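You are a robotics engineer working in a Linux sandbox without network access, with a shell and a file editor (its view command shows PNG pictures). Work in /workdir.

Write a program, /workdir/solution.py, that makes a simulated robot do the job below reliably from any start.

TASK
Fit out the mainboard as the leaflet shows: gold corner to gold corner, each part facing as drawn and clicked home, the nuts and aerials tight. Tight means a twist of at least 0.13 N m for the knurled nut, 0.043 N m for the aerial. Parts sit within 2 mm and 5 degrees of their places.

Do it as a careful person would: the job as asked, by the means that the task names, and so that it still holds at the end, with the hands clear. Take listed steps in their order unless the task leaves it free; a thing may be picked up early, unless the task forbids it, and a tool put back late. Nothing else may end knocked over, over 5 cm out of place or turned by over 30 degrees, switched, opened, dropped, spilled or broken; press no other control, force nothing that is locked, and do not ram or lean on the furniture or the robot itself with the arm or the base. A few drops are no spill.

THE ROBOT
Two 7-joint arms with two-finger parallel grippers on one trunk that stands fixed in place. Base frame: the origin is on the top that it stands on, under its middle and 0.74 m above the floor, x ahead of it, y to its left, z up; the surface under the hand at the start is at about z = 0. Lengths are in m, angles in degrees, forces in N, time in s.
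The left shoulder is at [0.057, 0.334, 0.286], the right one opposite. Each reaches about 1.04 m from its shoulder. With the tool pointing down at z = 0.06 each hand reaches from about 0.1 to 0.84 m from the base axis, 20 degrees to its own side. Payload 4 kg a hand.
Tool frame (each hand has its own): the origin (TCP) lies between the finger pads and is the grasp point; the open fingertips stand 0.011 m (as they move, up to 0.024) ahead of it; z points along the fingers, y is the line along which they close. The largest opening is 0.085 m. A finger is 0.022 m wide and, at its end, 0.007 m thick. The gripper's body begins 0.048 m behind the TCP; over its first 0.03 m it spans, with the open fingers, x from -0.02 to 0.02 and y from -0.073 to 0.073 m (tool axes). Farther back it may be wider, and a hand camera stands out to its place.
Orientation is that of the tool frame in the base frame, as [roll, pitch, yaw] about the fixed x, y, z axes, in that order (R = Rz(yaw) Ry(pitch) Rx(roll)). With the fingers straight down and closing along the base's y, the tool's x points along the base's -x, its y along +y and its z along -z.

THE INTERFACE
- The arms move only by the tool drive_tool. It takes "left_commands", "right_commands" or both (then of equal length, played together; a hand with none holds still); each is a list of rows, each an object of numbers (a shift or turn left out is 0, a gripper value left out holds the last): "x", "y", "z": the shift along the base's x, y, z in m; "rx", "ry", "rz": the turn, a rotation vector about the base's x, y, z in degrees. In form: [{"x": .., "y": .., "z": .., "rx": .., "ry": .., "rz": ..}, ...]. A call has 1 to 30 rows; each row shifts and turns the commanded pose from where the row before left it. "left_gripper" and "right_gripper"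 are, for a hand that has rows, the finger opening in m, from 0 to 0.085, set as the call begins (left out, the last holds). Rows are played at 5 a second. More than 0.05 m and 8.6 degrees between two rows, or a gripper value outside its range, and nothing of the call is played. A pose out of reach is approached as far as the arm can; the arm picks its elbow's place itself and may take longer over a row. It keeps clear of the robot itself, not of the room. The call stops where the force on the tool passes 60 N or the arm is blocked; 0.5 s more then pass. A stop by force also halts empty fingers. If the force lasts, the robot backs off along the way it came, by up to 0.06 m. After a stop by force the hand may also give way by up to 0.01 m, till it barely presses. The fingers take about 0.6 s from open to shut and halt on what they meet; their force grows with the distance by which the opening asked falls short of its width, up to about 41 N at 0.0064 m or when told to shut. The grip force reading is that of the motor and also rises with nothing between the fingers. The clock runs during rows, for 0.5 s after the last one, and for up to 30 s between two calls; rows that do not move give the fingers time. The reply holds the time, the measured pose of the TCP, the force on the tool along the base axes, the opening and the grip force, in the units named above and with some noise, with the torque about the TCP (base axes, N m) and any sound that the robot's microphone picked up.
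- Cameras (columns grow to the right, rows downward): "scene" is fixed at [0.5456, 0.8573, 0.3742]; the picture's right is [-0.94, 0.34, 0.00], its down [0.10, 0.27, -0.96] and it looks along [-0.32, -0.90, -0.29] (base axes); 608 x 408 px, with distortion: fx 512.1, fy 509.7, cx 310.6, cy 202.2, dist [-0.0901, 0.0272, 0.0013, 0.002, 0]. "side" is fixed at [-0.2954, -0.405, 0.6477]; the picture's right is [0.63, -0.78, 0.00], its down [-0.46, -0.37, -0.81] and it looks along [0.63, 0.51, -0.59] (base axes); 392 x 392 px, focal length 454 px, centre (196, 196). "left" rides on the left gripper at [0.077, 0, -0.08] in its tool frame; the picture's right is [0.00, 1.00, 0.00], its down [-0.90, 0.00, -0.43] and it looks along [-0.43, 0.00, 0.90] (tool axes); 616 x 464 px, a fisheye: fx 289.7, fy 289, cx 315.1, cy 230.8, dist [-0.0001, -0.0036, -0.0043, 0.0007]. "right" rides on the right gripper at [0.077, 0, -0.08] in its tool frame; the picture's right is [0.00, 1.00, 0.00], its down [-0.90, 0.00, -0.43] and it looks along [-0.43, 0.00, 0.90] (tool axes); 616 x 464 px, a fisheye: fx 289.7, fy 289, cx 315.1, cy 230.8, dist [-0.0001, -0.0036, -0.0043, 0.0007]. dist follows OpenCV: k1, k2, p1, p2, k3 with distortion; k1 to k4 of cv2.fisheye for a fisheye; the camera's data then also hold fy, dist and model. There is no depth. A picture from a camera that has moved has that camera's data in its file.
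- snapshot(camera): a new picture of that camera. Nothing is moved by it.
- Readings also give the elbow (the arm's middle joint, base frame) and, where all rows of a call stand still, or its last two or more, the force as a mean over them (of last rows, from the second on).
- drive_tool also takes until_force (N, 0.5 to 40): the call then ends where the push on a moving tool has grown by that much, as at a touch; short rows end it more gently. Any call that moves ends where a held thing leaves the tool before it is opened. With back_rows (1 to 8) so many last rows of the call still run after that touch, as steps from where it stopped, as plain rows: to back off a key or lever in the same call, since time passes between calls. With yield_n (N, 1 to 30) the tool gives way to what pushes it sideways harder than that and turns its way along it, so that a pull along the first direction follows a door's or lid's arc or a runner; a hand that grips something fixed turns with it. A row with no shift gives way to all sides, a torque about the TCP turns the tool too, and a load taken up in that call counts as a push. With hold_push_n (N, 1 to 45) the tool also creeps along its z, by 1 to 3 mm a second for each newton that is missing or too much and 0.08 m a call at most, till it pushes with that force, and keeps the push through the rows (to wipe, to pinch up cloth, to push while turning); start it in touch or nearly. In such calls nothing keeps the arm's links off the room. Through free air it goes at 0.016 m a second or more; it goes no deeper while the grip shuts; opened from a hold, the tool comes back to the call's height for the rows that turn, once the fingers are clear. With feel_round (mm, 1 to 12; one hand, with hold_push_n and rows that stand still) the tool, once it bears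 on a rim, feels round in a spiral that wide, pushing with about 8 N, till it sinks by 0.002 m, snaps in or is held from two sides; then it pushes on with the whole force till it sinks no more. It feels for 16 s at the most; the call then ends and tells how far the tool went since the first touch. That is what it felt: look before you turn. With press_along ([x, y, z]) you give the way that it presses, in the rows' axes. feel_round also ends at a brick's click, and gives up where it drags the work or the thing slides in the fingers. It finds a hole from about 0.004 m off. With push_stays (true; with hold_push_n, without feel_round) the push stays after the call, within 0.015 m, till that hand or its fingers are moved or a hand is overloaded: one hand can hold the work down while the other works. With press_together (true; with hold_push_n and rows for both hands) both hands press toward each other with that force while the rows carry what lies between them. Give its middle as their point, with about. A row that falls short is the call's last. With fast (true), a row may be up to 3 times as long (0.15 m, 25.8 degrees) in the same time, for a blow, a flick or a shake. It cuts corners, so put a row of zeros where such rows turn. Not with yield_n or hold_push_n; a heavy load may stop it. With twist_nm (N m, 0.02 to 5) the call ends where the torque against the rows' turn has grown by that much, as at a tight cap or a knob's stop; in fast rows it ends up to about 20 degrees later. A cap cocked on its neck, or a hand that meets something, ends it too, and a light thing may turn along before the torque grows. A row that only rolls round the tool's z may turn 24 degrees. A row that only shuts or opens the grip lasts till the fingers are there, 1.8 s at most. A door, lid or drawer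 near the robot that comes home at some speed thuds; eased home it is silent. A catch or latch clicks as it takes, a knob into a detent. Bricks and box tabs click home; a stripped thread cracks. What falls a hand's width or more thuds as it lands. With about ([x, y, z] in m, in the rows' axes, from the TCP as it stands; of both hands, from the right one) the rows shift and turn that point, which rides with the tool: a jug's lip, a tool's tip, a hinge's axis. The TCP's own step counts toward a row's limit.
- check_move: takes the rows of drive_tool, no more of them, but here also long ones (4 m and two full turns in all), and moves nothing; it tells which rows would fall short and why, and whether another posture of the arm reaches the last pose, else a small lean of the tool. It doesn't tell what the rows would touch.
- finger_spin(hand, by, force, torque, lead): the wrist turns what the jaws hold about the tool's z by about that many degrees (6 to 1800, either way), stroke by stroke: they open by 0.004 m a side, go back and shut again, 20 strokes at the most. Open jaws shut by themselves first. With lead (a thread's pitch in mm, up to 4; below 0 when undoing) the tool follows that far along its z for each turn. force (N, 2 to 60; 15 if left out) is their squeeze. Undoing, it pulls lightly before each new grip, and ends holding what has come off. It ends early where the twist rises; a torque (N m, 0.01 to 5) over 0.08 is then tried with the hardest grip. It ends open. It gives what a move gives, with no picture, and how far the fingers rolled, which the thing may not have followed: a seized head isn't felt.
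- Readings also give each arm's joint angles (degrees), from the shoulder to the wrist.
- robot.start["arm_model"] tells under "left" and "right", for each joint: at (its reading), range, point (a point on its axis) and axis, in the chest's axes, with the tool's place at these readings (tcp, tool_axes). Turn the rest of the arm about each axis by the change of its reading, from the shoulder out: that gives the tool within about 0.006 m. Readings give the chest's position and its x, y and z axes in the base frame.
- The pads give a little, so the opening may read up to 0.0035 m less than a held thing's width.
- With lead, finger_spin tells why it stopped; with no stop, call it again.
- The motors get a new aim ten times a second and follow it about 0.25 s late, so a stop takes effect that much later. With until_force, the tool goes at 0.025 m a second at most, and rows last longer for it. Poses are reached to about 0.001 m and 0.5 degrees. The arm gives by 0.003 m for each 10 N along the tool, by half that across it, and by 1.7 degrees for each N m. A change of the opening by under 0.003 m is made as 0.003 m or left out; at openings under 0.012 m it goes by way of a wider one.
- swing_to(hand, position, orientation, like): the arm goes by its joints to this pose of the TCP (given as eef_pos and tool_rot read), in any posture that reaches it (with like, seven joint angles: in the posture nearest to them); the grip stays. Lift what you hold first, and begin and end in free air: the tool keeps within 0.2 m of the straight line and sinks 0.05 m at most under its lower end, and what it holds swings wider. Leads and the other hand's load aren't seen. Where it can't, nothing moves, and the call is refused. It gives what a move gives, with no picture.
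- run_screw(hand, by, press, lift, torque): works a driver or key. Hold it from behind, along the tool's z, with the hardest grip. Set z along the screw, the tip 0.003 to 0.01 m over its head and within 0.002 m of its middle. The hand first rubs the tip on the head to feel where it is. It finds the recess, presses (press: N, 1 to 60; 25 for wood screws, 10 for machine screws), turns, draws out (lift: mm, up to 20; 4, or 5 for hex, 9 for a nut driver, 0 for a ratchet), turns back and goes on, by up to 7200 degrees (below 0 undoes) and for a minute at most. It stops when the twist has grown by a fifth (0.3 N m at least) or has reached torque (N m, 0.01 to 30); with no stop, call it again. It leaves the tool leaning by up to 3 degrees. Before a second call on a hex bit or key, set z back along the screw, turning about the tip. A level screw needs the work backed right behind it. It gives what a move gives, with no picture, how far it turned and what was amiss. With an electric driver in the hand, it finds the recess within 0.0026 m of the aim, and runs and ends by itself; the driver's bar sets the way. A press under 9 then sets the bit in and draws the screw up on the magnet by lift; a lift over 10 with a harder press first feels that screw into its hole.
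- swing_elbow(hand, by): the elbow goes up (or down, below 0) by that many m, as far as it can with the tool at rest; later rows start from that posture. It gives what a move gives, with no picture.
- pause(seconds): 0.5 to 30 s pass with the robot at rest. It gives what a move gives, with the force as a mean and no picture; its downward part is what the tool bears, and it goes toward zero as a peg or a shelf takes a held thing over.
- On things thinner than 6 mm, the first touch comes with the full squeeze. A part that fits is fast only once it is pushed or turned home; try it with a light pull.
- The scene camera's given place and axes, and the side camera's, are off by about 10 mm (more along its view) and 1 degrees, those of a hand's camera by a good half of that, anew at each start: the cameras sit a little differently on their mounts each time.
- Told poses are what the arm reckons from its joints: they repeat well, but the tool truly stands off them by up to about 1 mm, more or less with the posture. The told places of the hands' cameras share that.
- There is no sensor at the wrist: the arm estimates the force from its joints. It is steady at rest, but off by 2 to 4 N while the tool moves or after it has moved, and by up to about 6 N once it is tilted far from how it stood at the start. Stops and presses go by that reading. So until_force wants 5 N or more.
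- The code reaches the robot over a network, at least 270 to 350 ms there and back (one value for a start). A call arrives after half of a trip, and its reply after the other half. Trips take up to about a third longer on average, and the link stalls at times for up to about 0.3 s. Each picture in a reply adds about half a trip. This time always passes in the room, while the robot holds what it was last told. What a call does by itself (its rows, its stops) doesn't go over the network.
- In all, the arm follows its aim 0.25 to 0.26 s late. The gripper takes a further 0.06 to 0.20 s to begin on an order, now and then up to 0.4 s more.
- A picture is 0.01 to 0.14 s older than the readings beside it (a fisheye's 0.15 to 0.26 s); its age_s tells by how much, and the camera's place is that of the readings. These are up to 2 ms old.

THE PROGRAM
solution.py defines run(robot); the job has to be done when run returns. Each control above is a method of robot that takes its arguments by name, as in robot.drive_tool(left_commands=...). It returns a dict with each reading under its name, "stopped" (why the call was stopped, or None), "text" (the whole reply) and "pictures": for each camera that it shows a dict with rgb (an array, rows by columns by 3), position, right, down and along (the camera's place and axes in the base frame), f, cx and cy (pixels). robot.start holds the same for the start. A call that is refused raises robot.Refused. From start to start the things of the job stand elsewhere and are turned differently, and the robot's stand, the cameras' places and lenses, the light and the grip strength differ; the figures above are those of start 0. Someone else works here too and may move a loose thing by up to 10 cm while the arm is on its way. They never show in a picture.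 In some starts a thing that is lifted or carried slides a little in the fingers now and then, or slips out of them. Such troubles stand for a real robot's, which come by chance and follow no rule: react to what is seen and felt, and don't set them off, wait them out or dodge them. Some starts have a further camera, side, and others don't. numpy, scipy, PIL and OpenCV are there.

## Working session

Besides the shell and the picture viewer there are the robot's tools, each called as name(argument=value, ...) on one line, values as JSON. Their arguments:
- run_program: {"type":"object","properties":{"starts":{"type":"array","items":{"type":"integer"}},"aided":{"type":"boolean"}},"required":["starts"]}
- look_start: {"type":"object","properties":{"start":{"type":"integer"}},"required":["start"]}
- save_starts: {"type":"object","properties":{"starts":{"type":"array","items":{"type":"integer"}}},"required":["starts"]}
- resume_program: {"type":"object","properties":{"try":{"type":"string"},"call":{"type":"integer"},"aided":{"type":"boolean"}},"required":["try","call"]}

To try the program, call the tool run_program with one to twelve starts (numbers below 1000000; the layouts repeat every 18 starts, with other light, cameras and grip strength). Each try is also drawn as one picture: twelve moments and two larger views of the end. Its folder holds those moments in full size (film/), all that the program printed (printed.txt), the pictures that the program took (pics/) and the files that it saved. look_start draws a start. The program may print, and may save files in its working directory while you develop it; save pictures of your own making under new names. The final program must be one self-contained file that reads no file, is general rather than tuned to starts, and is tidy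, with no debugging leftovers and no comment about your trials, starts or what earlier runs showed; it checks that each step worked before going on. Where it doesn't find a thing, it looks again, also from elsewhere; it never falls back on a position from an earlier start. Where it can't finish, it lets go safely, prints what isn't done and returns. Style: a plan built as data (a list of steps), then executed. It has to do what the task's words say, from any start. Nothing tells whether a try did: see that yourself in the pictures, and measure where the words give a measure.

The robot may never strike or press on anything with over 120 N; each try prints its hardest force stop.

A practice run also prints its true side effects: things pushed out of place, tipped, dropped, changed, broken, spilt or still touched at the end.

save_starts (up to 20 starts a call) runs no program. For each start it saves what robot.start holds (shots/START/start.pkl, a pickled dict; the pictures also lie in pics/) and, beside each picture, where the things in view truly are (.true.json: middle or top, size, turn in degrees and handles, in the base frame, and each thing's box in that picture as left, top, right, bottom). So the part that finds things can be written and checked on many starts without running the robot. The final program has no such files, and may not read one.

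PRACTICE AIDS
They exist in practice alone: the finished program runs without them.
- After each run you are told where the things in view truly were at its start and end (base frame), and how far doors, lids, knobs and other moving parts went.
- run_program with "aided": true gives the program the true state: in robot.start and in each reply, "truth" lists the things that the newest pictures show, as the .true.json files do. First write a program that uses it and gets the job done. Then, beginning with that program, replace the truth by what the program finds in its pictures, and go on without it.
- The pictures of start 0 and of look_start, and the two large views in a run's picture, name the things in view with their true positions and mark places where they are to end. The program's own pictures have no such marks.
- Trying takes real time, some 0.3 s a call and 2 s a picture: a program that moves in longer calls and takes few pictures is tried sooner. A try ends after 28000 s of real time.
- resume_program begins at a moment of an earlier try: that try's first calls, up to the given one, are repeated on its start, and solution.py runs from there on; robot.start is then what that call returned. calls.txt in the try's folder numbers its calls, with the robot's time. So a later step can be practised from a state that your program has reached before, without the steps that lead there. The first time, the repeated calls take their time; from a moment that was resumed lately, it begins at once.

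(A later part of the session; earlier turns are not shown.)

```bash
cd /workdir && wc -l src/*.py tools/dev.py && cat src/10_geom.py src/20_kin.py src/30_shape.py
```

```text
   90 src/10_geom.py
   76 src/20_kin.py
  188 src/30_shape.py
   78 src/40_things.py
  109 src/45_kinds.py
  227 src/50_see.py
  146 src/55_find.py
  143 src/60_rig.py
  261 src/70_bench.py
  140 src/80_plan.py
  359 src/90_job.py
   46 tools/dev.py
 1863 total
import itertools
from collections import namedtuple
from contextlib import suppress
from dataclasses import dataclass
from functools import cached_property, lru_cache, partial

import cv2
import numpy as np
from scipy.ndimage import gaussian_filter1d
from scipy.optimize import least_squares
from scipy.spatial.transform import Rotation

MM = 0.001
HANDS = ("left", "right")
OTHER = {"left": "right", "right": "left"}


class Trouble(Exception):
    """A step went wrong in a way that a fresh attempt may put right."""


# ---------------------------------------------------------------- poses (4 x 4, metres)

def shift(x=0.0, y=0.0, z=0.0):
    pose = np.eye(4)
    pose[:3, 3] = x, y, z
    return pose


def shift_mm(x=0.0, y=0.0, z=0.0):
    return shift(x * MM, y * MM, z * MM)


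def turn(axis, degrees):
    pose = np.eye(4)
    i, j = {"x": (1, 2), "y": (2, 0), "z": (0, 1)}[axis]
    c, s = np.cos(np.radians(degrees)), np.sin(np.radians(degrees))
    pose[i, i], pose[i, j], pose[j, i], pose[j, j] = c, -s, s, c
    return pose


def pose_of(position, rotation):
    pose = np.eye(4)
    pose[:3, :3], pose[:3, 3] = rotation, position
    return pose


def inv(pose):
    return pose_of(-pose[:3, :3].T @ pose[:3, 3], pose[:3, :3].T)


def apply(pose, points):
    return np.asarray(points, float) @ pose[:3, :3].T + pose[:3, 3]


def twist_pose(twist):
    """The pose that a shift (m) and a rotation vector (rad) make."""
    return pose_of(twist[:3], cv2.Rodrigues(np.array(twist[3:6], float))[0])


def pose_twist(pose):
    return np.r_[pose[:3, 3], Rotation.from_matrix(pose[:3, :3]).as_rotvec()]


def apart(a, b):
    """Distance (m) and angle (degrees) between two poses."""
    twist = pose_twist(inv(a) @ b)
    return np.linalg.norm(twist[:3]), np.degrees(np.linalg.norm(twist[3:]))


def yaw_of(pose):
    return np.degrees(np.arctan2(pose[1, 0], pose[0, 0]))


def unit(vectors):
    vectors = np.asarray(vectors, float)
    return vectors / (np.linalg.norm(vectors, axis=-1, keepdims=True) + 1e-12)


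def raised(pose, height):
    return shift(z=height) @ pose


def tool_pose(reply, hand):
    rotation = Rotation.from_euler("xyz", reply[hand + "_tool_rot"], degrees=True)
    return pose_of(reply[hand + "_eef_pos"], rotation.as_matrix())


DOWN = turn("y", 180)


# ---------------------------------------------------------------- arm kinematics

class Chain:
    """One arm's joints, to choose postures with the elbow high and no joint near its stop."""

    def __init__(self, start, hand):
        model = start["arm_model"][hand]
        chest = pose_of(start["chest position"], np.array(start["chest axes"]).T)
        self.side = 1 if hand == "left" else -1
        self.zero = np.radians(model["at"])
        self.limits = np.radians(model["range"])
        self.points = apply(chest, model["point"])
        self.axes = unit(np.array(model["axis"]) @ chest[:3, :3].T)
        self.tool = chest @ pose_of(model["tcp"], Rotation.from_matrix(np.array(model["tool_axes"]).T).as_matrix())
        self.cross = np.array([np.cross(np.eye(3), axis) for axis in self.axes])

    def forward(self, q):
        """Tool rotations and positions, joint points and joint axes for rows of joint angles."""
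        rotation, offset = np.tile(np.eye(3), (len(q), 1, 1)), np.zeros((len(q), 3))
        points, axes = [], []
        for k, cross in enumerate(self.cross):
            points.append(rotation @ self.points[k] + offset)
            axes.append(rotation @ self.axes[k])
            angle = (q[:, k] - self.zero[k])[:, None, None]
            rotation = rotation @ (np.eye(3) + np.sin(angle) * cross + (1 - np.cos(angle)) * (cross @ cross))
            offset = points[k] - rotation @ self.points[k]
        return (rotation @ self.tool[:3, :3], rotation @ self.tool[:3, 3] + offset,
                np.stack(points, 1), np.stack(axes, 1))

    def solve(self, targets, seeds, rounds=25):
        """Joint angles that reach the target (or each its own target) from the seeds, and which got there."""
        q = np.array(seeds, float)
        freedom = np.array([1, 1, 0.15, 1, 1, 1, 1])
        for _ in range(rounds):
            rotation, position, points, axes = self.forward(q)
            spin = Rotation.from_matrix(targets[..., :3, :3] @ rotation.transpose(0, 2, 1)).as_rotvec()
            error = np.c_[targets[..., :3, 3] - position, 0.3 * spin]
            miss = np.linalg.norm(error, axis=1)
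            if miss.max() < 3e-4:
                break
            jac = np.concatenate([np.cross(axes, position[:, None] - points), 0.3 * axes], 2) * freedom[:, None]
            gram = jac.transpose(0, 2, 1) @ jac + 2e-4 * np.eye(6)
            step = (jac @ np.linalg.solve(gram, error[..., None]))[..., 0] * freedom
            q += step / np.maximum(1, np.abs(step).max(1, keepdims=True) / 0.6)
        return q, miss < 1e-3

    def strain(self, q):
        """How awkward postures are; infinite where they are not to be used."""
        margin = np.degrees(np.minimum(q - self.limits[:, 0], self.limits[:, 1] - q))
        _, tool, points, _ = self.forward(q)
        elbow = points[:, 3]
        cost = (np.clip(1 - margin / [22, 22, 22, 22, 22, 22, 70], 0, None) ** 2).sum(1) * 3
        cost += np.clip(0.58 - elbow[:, 2], 0, None) * 4 + np.clip(0.22 - self.side * elbow[:, 1], 0, None) * 8
        cost += np.clip(1 - np.abs(np.degrees(q[:, 5])) / 20, 0, None) + 0.5 * (q[:, 5] < 0)
        cost += np.clip(1 - np.degrees(q[:, 3]) / 35, 0, None) * 3 + np.clip(-3 * self.side * tool[:, 1], 0, None)
        return np.where((margin.min(1) > 3) & (elbow[:, 2] > 0.27), cost, np.inf)

    def postures(self, poses):
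        """For each tool pose the easiest posture and its strain."""
        poses = np.array(poses).reshape(-1, 4, 4)
        reach = poses[:, :3, 3] - 0.25 * poses[:, :3, 2] - self.points[1]
        swivels = np.radians([40, 15, -15, -40])
        seeds = np.array([[-0.7 * swivel, 0.6, swivel, 1.7, -0.5 * swivel, 1.0, spin]
                          for swivel in swivels for spin in (-1.5, 1.5)])
        seeds = seeds + np.outer(np.arctan2(reach[:, 1], reach[:, 0]) * self.axes[0][2], np.eye(7)[0])[:, None]
        q, reached = self.solve(np.repeat(poses, seeds.shape[1], 0), seeds.reshape(-1, 7), 15)
        q = (q + np.pi) % (2 * np.pi) - np.pi
        strains = np.where(reached, self.strain(q), np.inf).reshape(len(poses), -1)
        return q.reshape(len(poses), -1, 7)[np.arange(len(poses)), strains.argmin(1)], strains.min(1)

    def follow(self, q, poses):
        """The posture after passing through the poses."""
        for pose in poses:
            q = self.solve(pose, [q], 4)[0][0]
        return q


# ---------------------------------------------------------------- shapes made of convex prisms

# A colour is one or two bands. A band runs between two chromas (red over green, green over blue;
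# logarithms, with the table's wood at zero) and has a width, a range of lightness (a logarithm, the
# wood again at zero) and a weight.
NEUTRAL = np.float32([-0.15, -0.23])
PLAIN = (-0.19, -0.29, -0.11, -0.18, 0.05)
BLUES = [(-0.32, -0.62, -1.00, -0.95, 0.13, -2.0, 0.2, 1), (-0.18, -0.48, -0.50, -0.65, 0.09, -3.0, -0.3, 0.9)]
COLOURS = {
    "wood": [(-0.02, -0.03, 0.10, 0.12, 0.05, -1.2, 0.6, 1)],
    "grey": [(*PLAIN, -1.4, 0.1, 1), (-0.11, -0.18, 0.00, -0.03, 0.05, -1.8, -0.8, 0.7)],
    "black": [(*PLAIN, -3.0, -0.5, 1), (-0.20, -0.28, 0.05, 0.05, 0.08, -3.0, -1.1, 1)],
    "white": [(*PLAIN, -0.4, 1.0, 1), (-0.11, -0.18, -0.03, -0.06, 0.05, -0.8, -0.2, 0.5)],
    "metal": [(*PLAIN, -1.3, 1.0, 1), (-0.11, -0.18, 0.00, -0.02, 0.04, -1.2, -0.4, 0.6)],
    "shiny": [(*PLAIN, -1.3, 1.0, 1), (-0.02, -0.03, 0.06, 0.10, 0.05, -0.9, -0.35, 1)],
    "mirror": [(*PLAIN, -1.2, 1.0, 1), (-0.11, -0.20, 0.12, -0.12, 0.06, -1.2, -0.3, 1)],
    "dull": [(-0.12, -0.28, 0.04, 0.04, 0.08, -3.0, -0.2, 1)],
    "any": [(-0.30, -0.45, 0.05, 0.05, 0.40, -3.0, 1.0, 0.75)],
    "green": [(-0.33, -0.10, -1.10, 0.08, 0.10, -2.0, 0.2, 1)],
    "teal": [(-0.30, -0.15, -1.00, -0.10, 0.10, -2.0, 0.1, 1)],
    "blue": BLUES,
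    "navy": BLUES,
    "red": [(0.30, -0.22, 1.10, -0.05, 0.11, -2.0, 0.3, 1)],
    "orange": [(0.26, 0.16, 0.66, 0.76, 0.10, -1.5, 0.4, 1)],
    "gold": [(-0.02, 0.28, 0.25, 1.20, 0.09, -1.3, 0.5, 1)],
}
COLOUR_TABLE = np.float32([(bands[0], bands[-1]) for bands in COLOURS.values()])
WOOD, SHINY = (list(COLOURS).index(name) for name in ("wood", "shiny"))

SPREAD = np.arange(1, 65) * 0.618034 % 1
DIRECTIONS = np.array([(np.cos(2.39996 * k) * np.sqrt(1 - z * z), np.sin(2.39996 * k) * np.sqrt(1 - z * z), z)
                       for k, z in enumerate(np.linspace(-0.996, 0.996, 260))])

Prism = namedtuple("Prism", "outline low high colour axis sharp")
Edges = namedtuple("Edges", "points tangents first second colours")
Skin = namedtuple("Skin", "points normals colours")
Body = namedtuple("Body", "shape pose")


def prism(outline, extent, colour, axis=2, sharp=True):
    """A convex outline (mm, in the two axes that follow the given one) drawn out along an axis."""
    outline = np.array(outline, float)
    (ax, ay), (bx, by) = outline[1] - outline[0], outline[2] - outline[1]
    outline = outline if ax * by > ay * bx else outline[::-1]
    return Prism(outline * MM, min(extent) * MM, max(extent) * MM, list(COLOURS).index(colour), axis, sharp)


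def box(x, y, z, colour, sharp=True):
    return prism([(x[0], y[0]), (x[1], y[0]), (x[1], y[1]), (x[0], y[1])], z, colour, sharp=sharp)


def span(middle, size):
    return middle - size / 2, middle + size / 2


def rod(middle, radius, extent, colour, axis=2, sharp=True):
    angles = np.arange(16) * np.pi / 8
    return prism(middle + 1.006 * radius * np.c_[np.cos(angles), np.sin(angles)], extent, colour, axis, sharp)


def walls(x, y, z, thickness, colour):
    return [box((x[0], x[0] + thickness), y, z, colour), box((x[1] - thickness, x[1]), y, z, colour),
            box(x, (y[0], y[0] + thickness), z, colour), box(x, (y[1] - thickness, y[1]), z, colour)]


def spaced(start, end, spacing):
    """Evenly spaced points between two ends, half a step away from each."""
    count = max(1, int(round(np.linalg.norm(np.subtract(end, start)) / spacing)))
    return start + np.multiply.outer((np.arange(count) + 0.5) / count, np.subtract(end, start))


def select(samples, rows):
    return type(samples)(*(column[rows] for column in samples))


def prism_samples(solid, spacing):
    """The corners, bounding planes, edge samples and skin samples of one prism."""
    outline, up = solid.outline, np.array([0.0, 0.0, 1.0])
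    along = unit(np.roll(outline, -1, 0) - outline)
    sides = np.c_[along[:, 1], -along[:, 0], np.zeros(len(outline))]
    below, above = (np.c_[outline, np.full(len(outline), z)] for z in (solid.low, solid.high))
    normals = np.r_[sides, [-up, up]]
    offsets = np.r_[(sides * below).sum(1), -solid.low, solid.high]
    edges, skin = [], []
    for k, side in enumerate(sides):
        after = (k + 1) % len(sides)
        lines = [(below[k], below[after], -up), (above[k], above[after], up), (below[k], above[k], sides[k - 1])]
        for start, end, other in lines:
            if solid.sharp and np.linalg.norm(end - start) > 1.05 * MM:
                edges += [(point, unit(end - start), side, other) for point in spaced(start, end, spacing)]
        for foot in spaced(below[k], below[after], spacing):
            skin += [(point, side) for point in spaced(foot, foot + up * (solid.high - solid.low), spacing)]
    for xy in itertools.product(*(spaced(low, high, spacing) for low, high in zip(outline.min(0), outline.max(0)))):
        if (sides[:, :2] @ xy < offsets[:-2]).all():
            skin += [((*xy, solid.low), -up), ((*xy, solid.high), up)]
    order = np.roll([0, 1, 2], solid.axis + 1)
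    return (np.r_[below, above][:, order], np.c_[normals[:, order], offsets],
            np.array(edges).reshape(-1, 4, 3)[..., order], np.array(skin)[..., order])


class Shape:
    """A rigid thing's geometry: planes for sight lines and clearances, samples to match with pictures."""

    def __init__(self, solids, spacing):
        corners, planes, edges, skin = zip(*(prism_samples(solid, spacing * MM) for solid in solids))
        colours = np.array([solid.colour for solid in solids])
        self.solids, self.spacing, self.blocks = solids, spacing, corners
        self.corners, self.planes = np.concatenate(corners), np.concatenate(planes)
        self.firsts = np.cumsum([0] + [len(group) for group in planes[:-1]])
        self.middle = (self.corners.min(0) + self.corners.max(0)) / 2
        self.size = np.ptp(self.corners, axis=0)
        self.radius = np.linalg.norm(self.size) / 2
        owners = np.repeat(np.arange(len(solids)), [len(group) for group in edges])
        self.edges = Edges(*np.concatenate(edges).transpose(1, 0, 2), colours[owners])
        depths = self.depths(self.edges.points)
        depths[np.arange(len(owners)), owners] = 1
        seam = (depths < 1e-5) & (colours == colours[owners][:, None])
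        self.edges = select(self.edges, ~seam.any(1) & (depths.min(1) > -1e-5))
        self.skin = Skin(*np.concatenate(skin).transpose(1, 0, 2), np.repeat(colours, [len(group) for group in skin]))
        self.skin = select(self.skin, self.depths(self.skin.points + 0.1 * MM * self.skin.normals).min(1) > 0)
        self.cloud = np.r_[self.corners, self.edges.points, self.skin.points]
        self.halo = np.clip(0.12 * np.median(self.size), 3 * MM, 12 * MM)

    @cached_property
    def sketches(self):
        """For each of the directions: some skin points in sight, then some points just outside the outline."""
        skin, edges, points, colours = self.skin, self.edges, [], []
        for sight in DIRECTIONS:
            eye = self.middle + 0.4 * sight
            inside = np.flatnonzero((skin.normals @ sight > 0.05) & (skin.colours != SHINY))
            inside = inside[~self.hides(eye, skin.points[inside] + 0.2 * MM * sight)]
            areas = skin.normals[inside] @ sight
            odds = np.cumsum(areas / np.sqrt(np.bincount(skin.colours[inside], areas)[skin.colours[inside]]))
            inside = inside[np.searchsorted(odds, SPREAD * odds[-1])]
            outward = unit(np.cross(edges.tangents, sight))
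            outward *= np.sign((outward * (edges.first + edges.second)).sum(1, keepdims=True))
            around = edges.points + self.halo * outward
            outside = np.flatnonzero((edges.first @ sight > 0) != (edges.second @ sight > 0))
            outside = outside[~self.hides(eye, 2 * around[outside] - 0.5 * self.halo * outward[outside] - eye)]
            outside = outside[(SPREAD * len(outside)).astype(int)]
            points.append([skin.points[inside], around[outside]])
            colours.append([skin.colours[inside], edges.colours[outside]])
        return np.float32(points), np.array(colours)

    def depths(self, points):
        """How far each point lies outside each prism (negative inside)."""
        return np.maximum.reduceat(points @ self.planes[:, :3].T - self.planes[:, 3], self.firsts, axis=-1)

    def hides(self, eye, points):
        """Whether the sight line from the eye to each point passes through the shape."""
        near = (self.planes[:, :3] @ eye - self.planes[:, 3] + 0.04 * MM).astype(np.float32)
        far = (points @ self.planes[:, :3].T - self.planes[:, 3] + 0.04 * MM).astype(np.float32)
        crossing = near / (near - far + np.float32(1e-12))
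        enter = np.where(near > 0, np.where(far < 0, crossing, 2), 0)
        leave = np.where((near <= 0) & (far > 0), crossing, 1)
        return (np.maximum.reduceat(enter, self.firsts, axis=1) < np.minimum.reduceat(leave, self.firsts, axis=1)).any(1)


def middle_of(body):
    return apply(body.pose, body.shape.middle)


def finger_reach(opening):
    """How far the fingertips stand ahead of the TCP at an opening (both in mm)."""
    return np.sqrt(57.5 ** 2 - (opening / 2 - 5.7) ** 2) - 33.5


@lru_cache(maxsize=None)
def gripper_shape(opening, with_camera=True):
    """The gripper in its tool frame, at an opening in whole mm."""
    gap, tip = opening / 2, finger_reach(opening)
    solids = [box((-38, 38), (-45, 45), (-200, -64), "black")]
    for side in (-1, 1):
        back = [(gap, tip - 6), (gap + 13, tip - 6), (gap + 15, tip - 36), (gap, tip - 36)]
        link = [(gap + 1, tip - 36), (gap + 16, tip - 35), (gap + 33, tip - 47), (gap + 33, tip - 58), (gap + 1, tip - 50)]
        crank = [(gap + 1, tip - 44), (gap + 33, tip - 50), (max(64, gap + 33), -58), (64, -80), (6, -80), (5, -62)]
        solids += [box((-11, 11), (side * gap, side * (gap + 7)), (tip - 37.5, tip), "black")]
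        solids += [prism(cv2.convexHull(np.float32(outline) * np.float32([side, 1]))[:, 0], span(0, width), "black", 0)
                   for outline, width in ((back, 15), (link, 27), (crank, 39))]
    if with_camera:
        solids.append(box((38, 98), (-21, 21), (-112, -64), "black"))
    return Shape(solids, 6)


def gripper(pose, opening, with_camera=True):
    return Body(gripper_shape(int(round(opening / MM)), with_camera), pose)
```

```bash
cd /workdir && cat src/40_things.py src/45_kinds.py
```

```text
# ---------------------------------------------------------------- the things of the job (mm)
# The board's origin is under the middle of its stand. A part's origin is under its middle, and its
# axes are the board's once it is fitted.

BOARD = Shape([
    box(span(0, 270), span(0, 190), (0, 6.5), "grey"),
    box((-125, 78), span(0, 170), (16, 17.6), "green"),
    *walls(span(-62, 48.7), span(16, 48.7), (17.6, 24.5), 3.8, "white"),
    box(span(-62, 42), span(16, 42), (17.6, 21.8), "white", sharp=False),
    box(span(-62, 35.3), span(16, 35.3), (21.8, 22), "gold"),
    *[rod((-62, y), 3, (17.6, 42), "metal", sharp=False) for y in (-42, 74)],
    *[box(span(x, 8.3), (-56.5, 80.3), (17.6, 25), "black") for x in (0, 25)],
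    *[box(span(x, 7.4), (80.3, 84.7), (17.6, 29.6), "white") for x in (0, 25)],
    *walls(span(63, 16.7), span(35, 57.8), (17.6, 30), 2.8, "white"),
    box(span(63, 12), span(35, 53), (17.6, 20), "white", sharp=False),
    box(span(63, 20), span(-32.5, 25), (17.6, 22.6), "metal"),
    box(span(-60.4, 92), span(-73, 9.8), (17.6, 27), "blue"),
    box(span(-114, 22), span(22.2, 104), (17.6, 33.6), "metal"),
    *[rod((-114, y), 3, (33.6, 42), "gold") for y in (-12, 62)],
    box(span(110, 30), span(-55, 30), (6.5, 19.6), "grey"),
    box(span(110, 15), span(-55, 9.3), (19.6, 27.7), "metal"),
    box(span(110, 13), span(40, 77), (6.5, 26), "black"),
], 5)
FITTINGS = Shape(BOARD.solids[2:], 20)

PROCESSOR = Shape([
    box(span(0, 40), span(0, 40), (0, 1.6), "green"),
    box(span(0, 35), span(0, 35), (1.6, 6), "white"),
    prism([(-17, -17), (-6, -17), (-17, -6)], (6, 6.1), "gold", sharp=False),
], 2.5)

HEAT_SINK = Shape([
    box(span(0, 35), span(0, 35), (0, 3), "orange"),
    box(span(0, 18), span(0, 134), (3, 5), "metal"),
    box(span(0, 54), span(0, 54), (5, 32), "metal"),
    *[box(span(x, 3), span(y, 3), (32, 38), "metal", sharp=False) for x in (-20, 20) for y in (-20, 20)],
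], 4)

NUT = Shape([
    rod((0, 0), 6.5, (0, 17), "metal"),
    rod((0, 0), 10, (17, 28), "metal"),
    *[rod((0, 0), radius, span(z, 0.1), "shiny", sharp=False) for radius, z in ((6.5, -0.05), (10, 16.95), (10, 28.05))],
], 2.5)

FAN = Shape([box(span(0, 50), span(0, 50), (0, 14), "black"), rod((0, 0), 8, (14, 14.6), "orange")], 3.5)

MEMORY = Shape([
    box(span(0, 1.6), span(0, 128), (0, 6), "gold"),
    box(span(0, 7.2), (-65.5, 50.5), (6, 34), "red"),
    box(span(0, 7.2), (50.5, 65.5), (6, 34), "white"),
], 3.5)

POWER_MODULE = Shape([
    box(span(0, 10), span(0, 51), (0, 12), "white"),
    box(span(0, 10), span(0, 49.6), (12, 38), "gold"),
    *[box(span(0, 10.2), span(y, 10), (20, 30.5), "grey") for y in (-15, 0, 15)],
], 3)

CARD = Shape([
    box(span(-7, 84), span(6.45, 1.6), (0, 9), "gold"),
    box((-67, 68), span(6.45, 1.6), (9, 64), "blue"),
    box(span(0, 105), (-7.25, 5.65), (13, 61), "blue"),
    box((-68, -67), (-7.25, 8.5), (9, 68), "any"),
    rod((37, 14.5), 19.5, (-7.5, -7.25), "dull", axis=1),
    rod((37, -14.5), 19.5, (7.25, 7.4), "navy", axis=1, sharp=False),
], 4.5)

STICK = Shape([box(span(0, 9), span(0, 4), (0, 7), "any"), box(span(0, 15.8), span(0, 6.8), (7, 42), "orange")], 2.5)

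DRIVE = Shape([
    box(span(0, 7), span(0, 70), (0, 100), "mirror"),
    box(span(0, 7), span(0, 70), (100, 100.1), "metal", sharp=False),
    box((-3.6, -3.5), span(0, 58), (30, 91.5), "teal"),
], 4.5)

AERIAL = Shape([rod((0, 0), 6, (0, 10), "gold"), rod((0, 0), 6, (10, 70), "black")], 3.5)


# ---------------------------------------------------------------- how each kind of part is handled

Site = namedtuple("Site", "axis width point")
Rest = namedtuple("Rest", "shape pose holder play")


@dataclass(eq=False)
class Grip:
    """The tool's pose in a part's frame, the width between the pads there, and how much to avoid it."""
    pose: np.ndarray
    width: float
    cost: float = 0.0


def grip_at(tip, closing, approach, width, cost=0.0):
    """A grip in a part's frame whose fingertips, shut to the width, stand at tip (all in mm)."""
    position = (np.array(tip, float) - np.multiply(approach, finger_reach(width))) * MM
    return Grip(pose_of(position, np.c_[np.cross(closing, approach), closing, approach]), width * MM, cost)


def from_above(axis, width, height, leans=(0,), offsets=(0,), cost=0.0):
    """Grips from a part's top, with which it can be fitted, closing along its x (0) or y (1) axis."""
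    closing, sideways, up = np.eye(3)[[axis, 1 - axis, 2]]
    return [grip_at(offset * sideways + (height + 11 * abs(np.sin(lean))) * up, sign * closing,
                    -np.cos(lean) * up - np.sin(lean) * sideways, width, cost + abs(offset) / 12 + 3 * abs(lean))
            for sign in (1, -1) for offset in offsets for lean in np.radians(leans)]


def sites(axis, width, *points):
    """Places between two faces by which a part can be picked up however it lies."""
    return [Site(axis, width, np.array(point, float)) for point in points]


def lying(shape, rotation, floor=0.0, play=(0, 0)):
    """A thing that lies on a floor; play is how far (mm, degrees) it may be off that height and tilted."""
    return Rest(shape, shift(z=floor - apply(rotation, shape.corners)[:, 2].min()) @ rotation, None, play)


def racked(shape, height, holder):
    """A part that stands upright at a height (mm) with a holder round its foot."""
    return Rest(Shape([*shape.solids, holder], shape.spacing), shift_mm(z=height), Shape([holder], 4), (0, 0))


UPRIGHT, ON_ITS_SIDE = np.eye(4), turn("y", 90)
TUMBLED = (UPRIGHT, ON_ITS_SIDE, turn("x", 180), turn("y", -90), turn("x", 90), turn("x", -90))
ANY_TURN, LEANS = tuple(range(0, 360, 30)), (0, -14, 14, -27, 27)


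@dataclass(eq=False)
class Kind:
    """A kind of part; heights are in mm above its seat."""
    name: str
    shape: Shape
    grips: list
    sites: list
    rim: float
    rests: list
    turns: tuple = (0,)
    shut: float = 0.0
    beside: str = ""

    def alike(self, pose):
        """The poses that cannot be told from this one."""
        return [pose @ turn("z", angle) for angle in self.turns]

    def tumbled(self, floor, play):
        """All the ways in which the part may have come to lie on a floor."""
        rotations = TUMBLED[:3] if self.turns == ANY_TURN else TUMBLED
        return [lying(self.shape, rotation, floor, play) for rotation in rotations]

    def levelled(self, pose):
        """A pose without the slight tilt that a fit leaves in it; a round part that lies gets its y axis level."""
        if self.turns == ANY_TURN and abs(pose[2, 2]) < 0.9:
            pose = pose @ turn("z", np.degrees(np.arctan2(pose[2, 1], pose[2, 0])))
        axis, middle = pose[:3, np.abs(pose[2, :3]).argmax()], apply(pose, self.shape.middle)
        tilt = np.cross(axis * np.sign(axis[2]), [0, 0, 1])
        if np.linalg.norm(tilt) > np.radians(4.5):
            return pose
        return shift(*middle) @ twist_pose(np.r_[0, 0, 0, tilt]) @ shift(*-middle) @ pose


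KINDS = {kind.name: kind for kind in (
    Kind("processor", PROCESSOR, from_above(1, 35, 3.1), sites(0, 40, (0, 0, 1)), rim=2.5,
         rests=[racked(PROCESSOR, 18, box(span(0, 36), span(0, 36), (-12, 0), "black"))], shut=32),
    Kind("heat sink", HEAT_SINK, from_above(0, 54, 13, LEANS) + from_above(1, 54, 13, LEANS),
         sites(0, 54, (0, 0, 16)) + sites(1, 54, (0, 0, 19)), rim=11, rests=[lying(HEAT_SINK, UPRIGHT)], turns=(0, 180)),
    Kind("knurled nut", NUT, from_above(1, 20, 17.5), sites(1, 13, (0, 0, 3)), rim=9,
         rests=[lying(NUT, ON_ITS_SIDE)], turns=ANY_TURN),
    Kind("fan", FAN, from_above(0, 50, 3, LEANS[:3]), sites(1, 50, (0, 0, 7)) + sites(0, 50, (0, 0, 7)), rim=6,
         rests=[lying(FAN, UPRIGHT)], turns=(0, 90, 180, 270)),
    Kind("memory module", MEMORY, from_above(0, 7.2, 17, (*LEANS, -38, 38), (0, -12, 12)),
         sites(0, 7.2, (0, -35, 22), (0, 35, 22)) + sites(2, 34, (0, -33, 17), (0, 33, 17)), rim=5,
         rests=[racked(MEMORY, 6, box(span(0, 14), span(0, 138), (0, 12), "grey"))]),
    Kind("power module", POWER_MODULE, from_above(0, 10, 19, LEANS, (0, -12, 12)),
         sites(1, 51, (0, 0, 8), (0, 0, 14)) + sites(2, 38, (0, -15, 19), (0, 0, 19), (0, 15, 19)), rim=10,
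         rests=[lying(POWER_MODULE, inv(ON_ITS_SIDE)), racked(POWER_MODULE, 6, box(span(0, 17), span(0, 58), (0, 8), "grey"))]),
    Kind("graphics card", CARD, from_above(1, 14.5, 42, LEANS),
         sites(1, 14.5, (-32, 0, 37), (32, 0, 37)) + sites(2, 64, (-30, 3, 32), (24, 3, 32)), rim=7,
         rests=[racked(CARD, 6, box((-55, 45), (0, 13), (0, 9.5), "any", sharp=False))]),
    Kind("boot stick", STICK, from_above(0, 17, 25, LEANS[:3]) + from_above(1, 8, 25, LEANS[:3], cost=0.3),
         sites(0, 17, (0, 0, 11)) + sites(1, 8, (0, 0, 11)), rim=6,
         rests=[racked(STICK, 6, box(span(0, 24), span(0, 15), (0, 15), "grey"))], beside="memory module"),
    Kind("drive", DRIVE, from_above(0, 7, 72, LEANS), sites(1, 70, (0, 0, 42)) + sites(0, 7, (0, -20, 42), (0, 20, 42)), rim=16,
         rests=[racked(DRIVE, 6, box(span(0, 14), span(0, 77), (0, 17), "grey"))], beside="memory module"),
    Kind("aerial", AERIAL, from_above(1, 12, 46), sites(1, 12, (0, 0, 24)), rim=8,
         rests=[lying(AERIAL, UPRIGHT, 6 * MM)], turns=ANY_TURN),
)}
```

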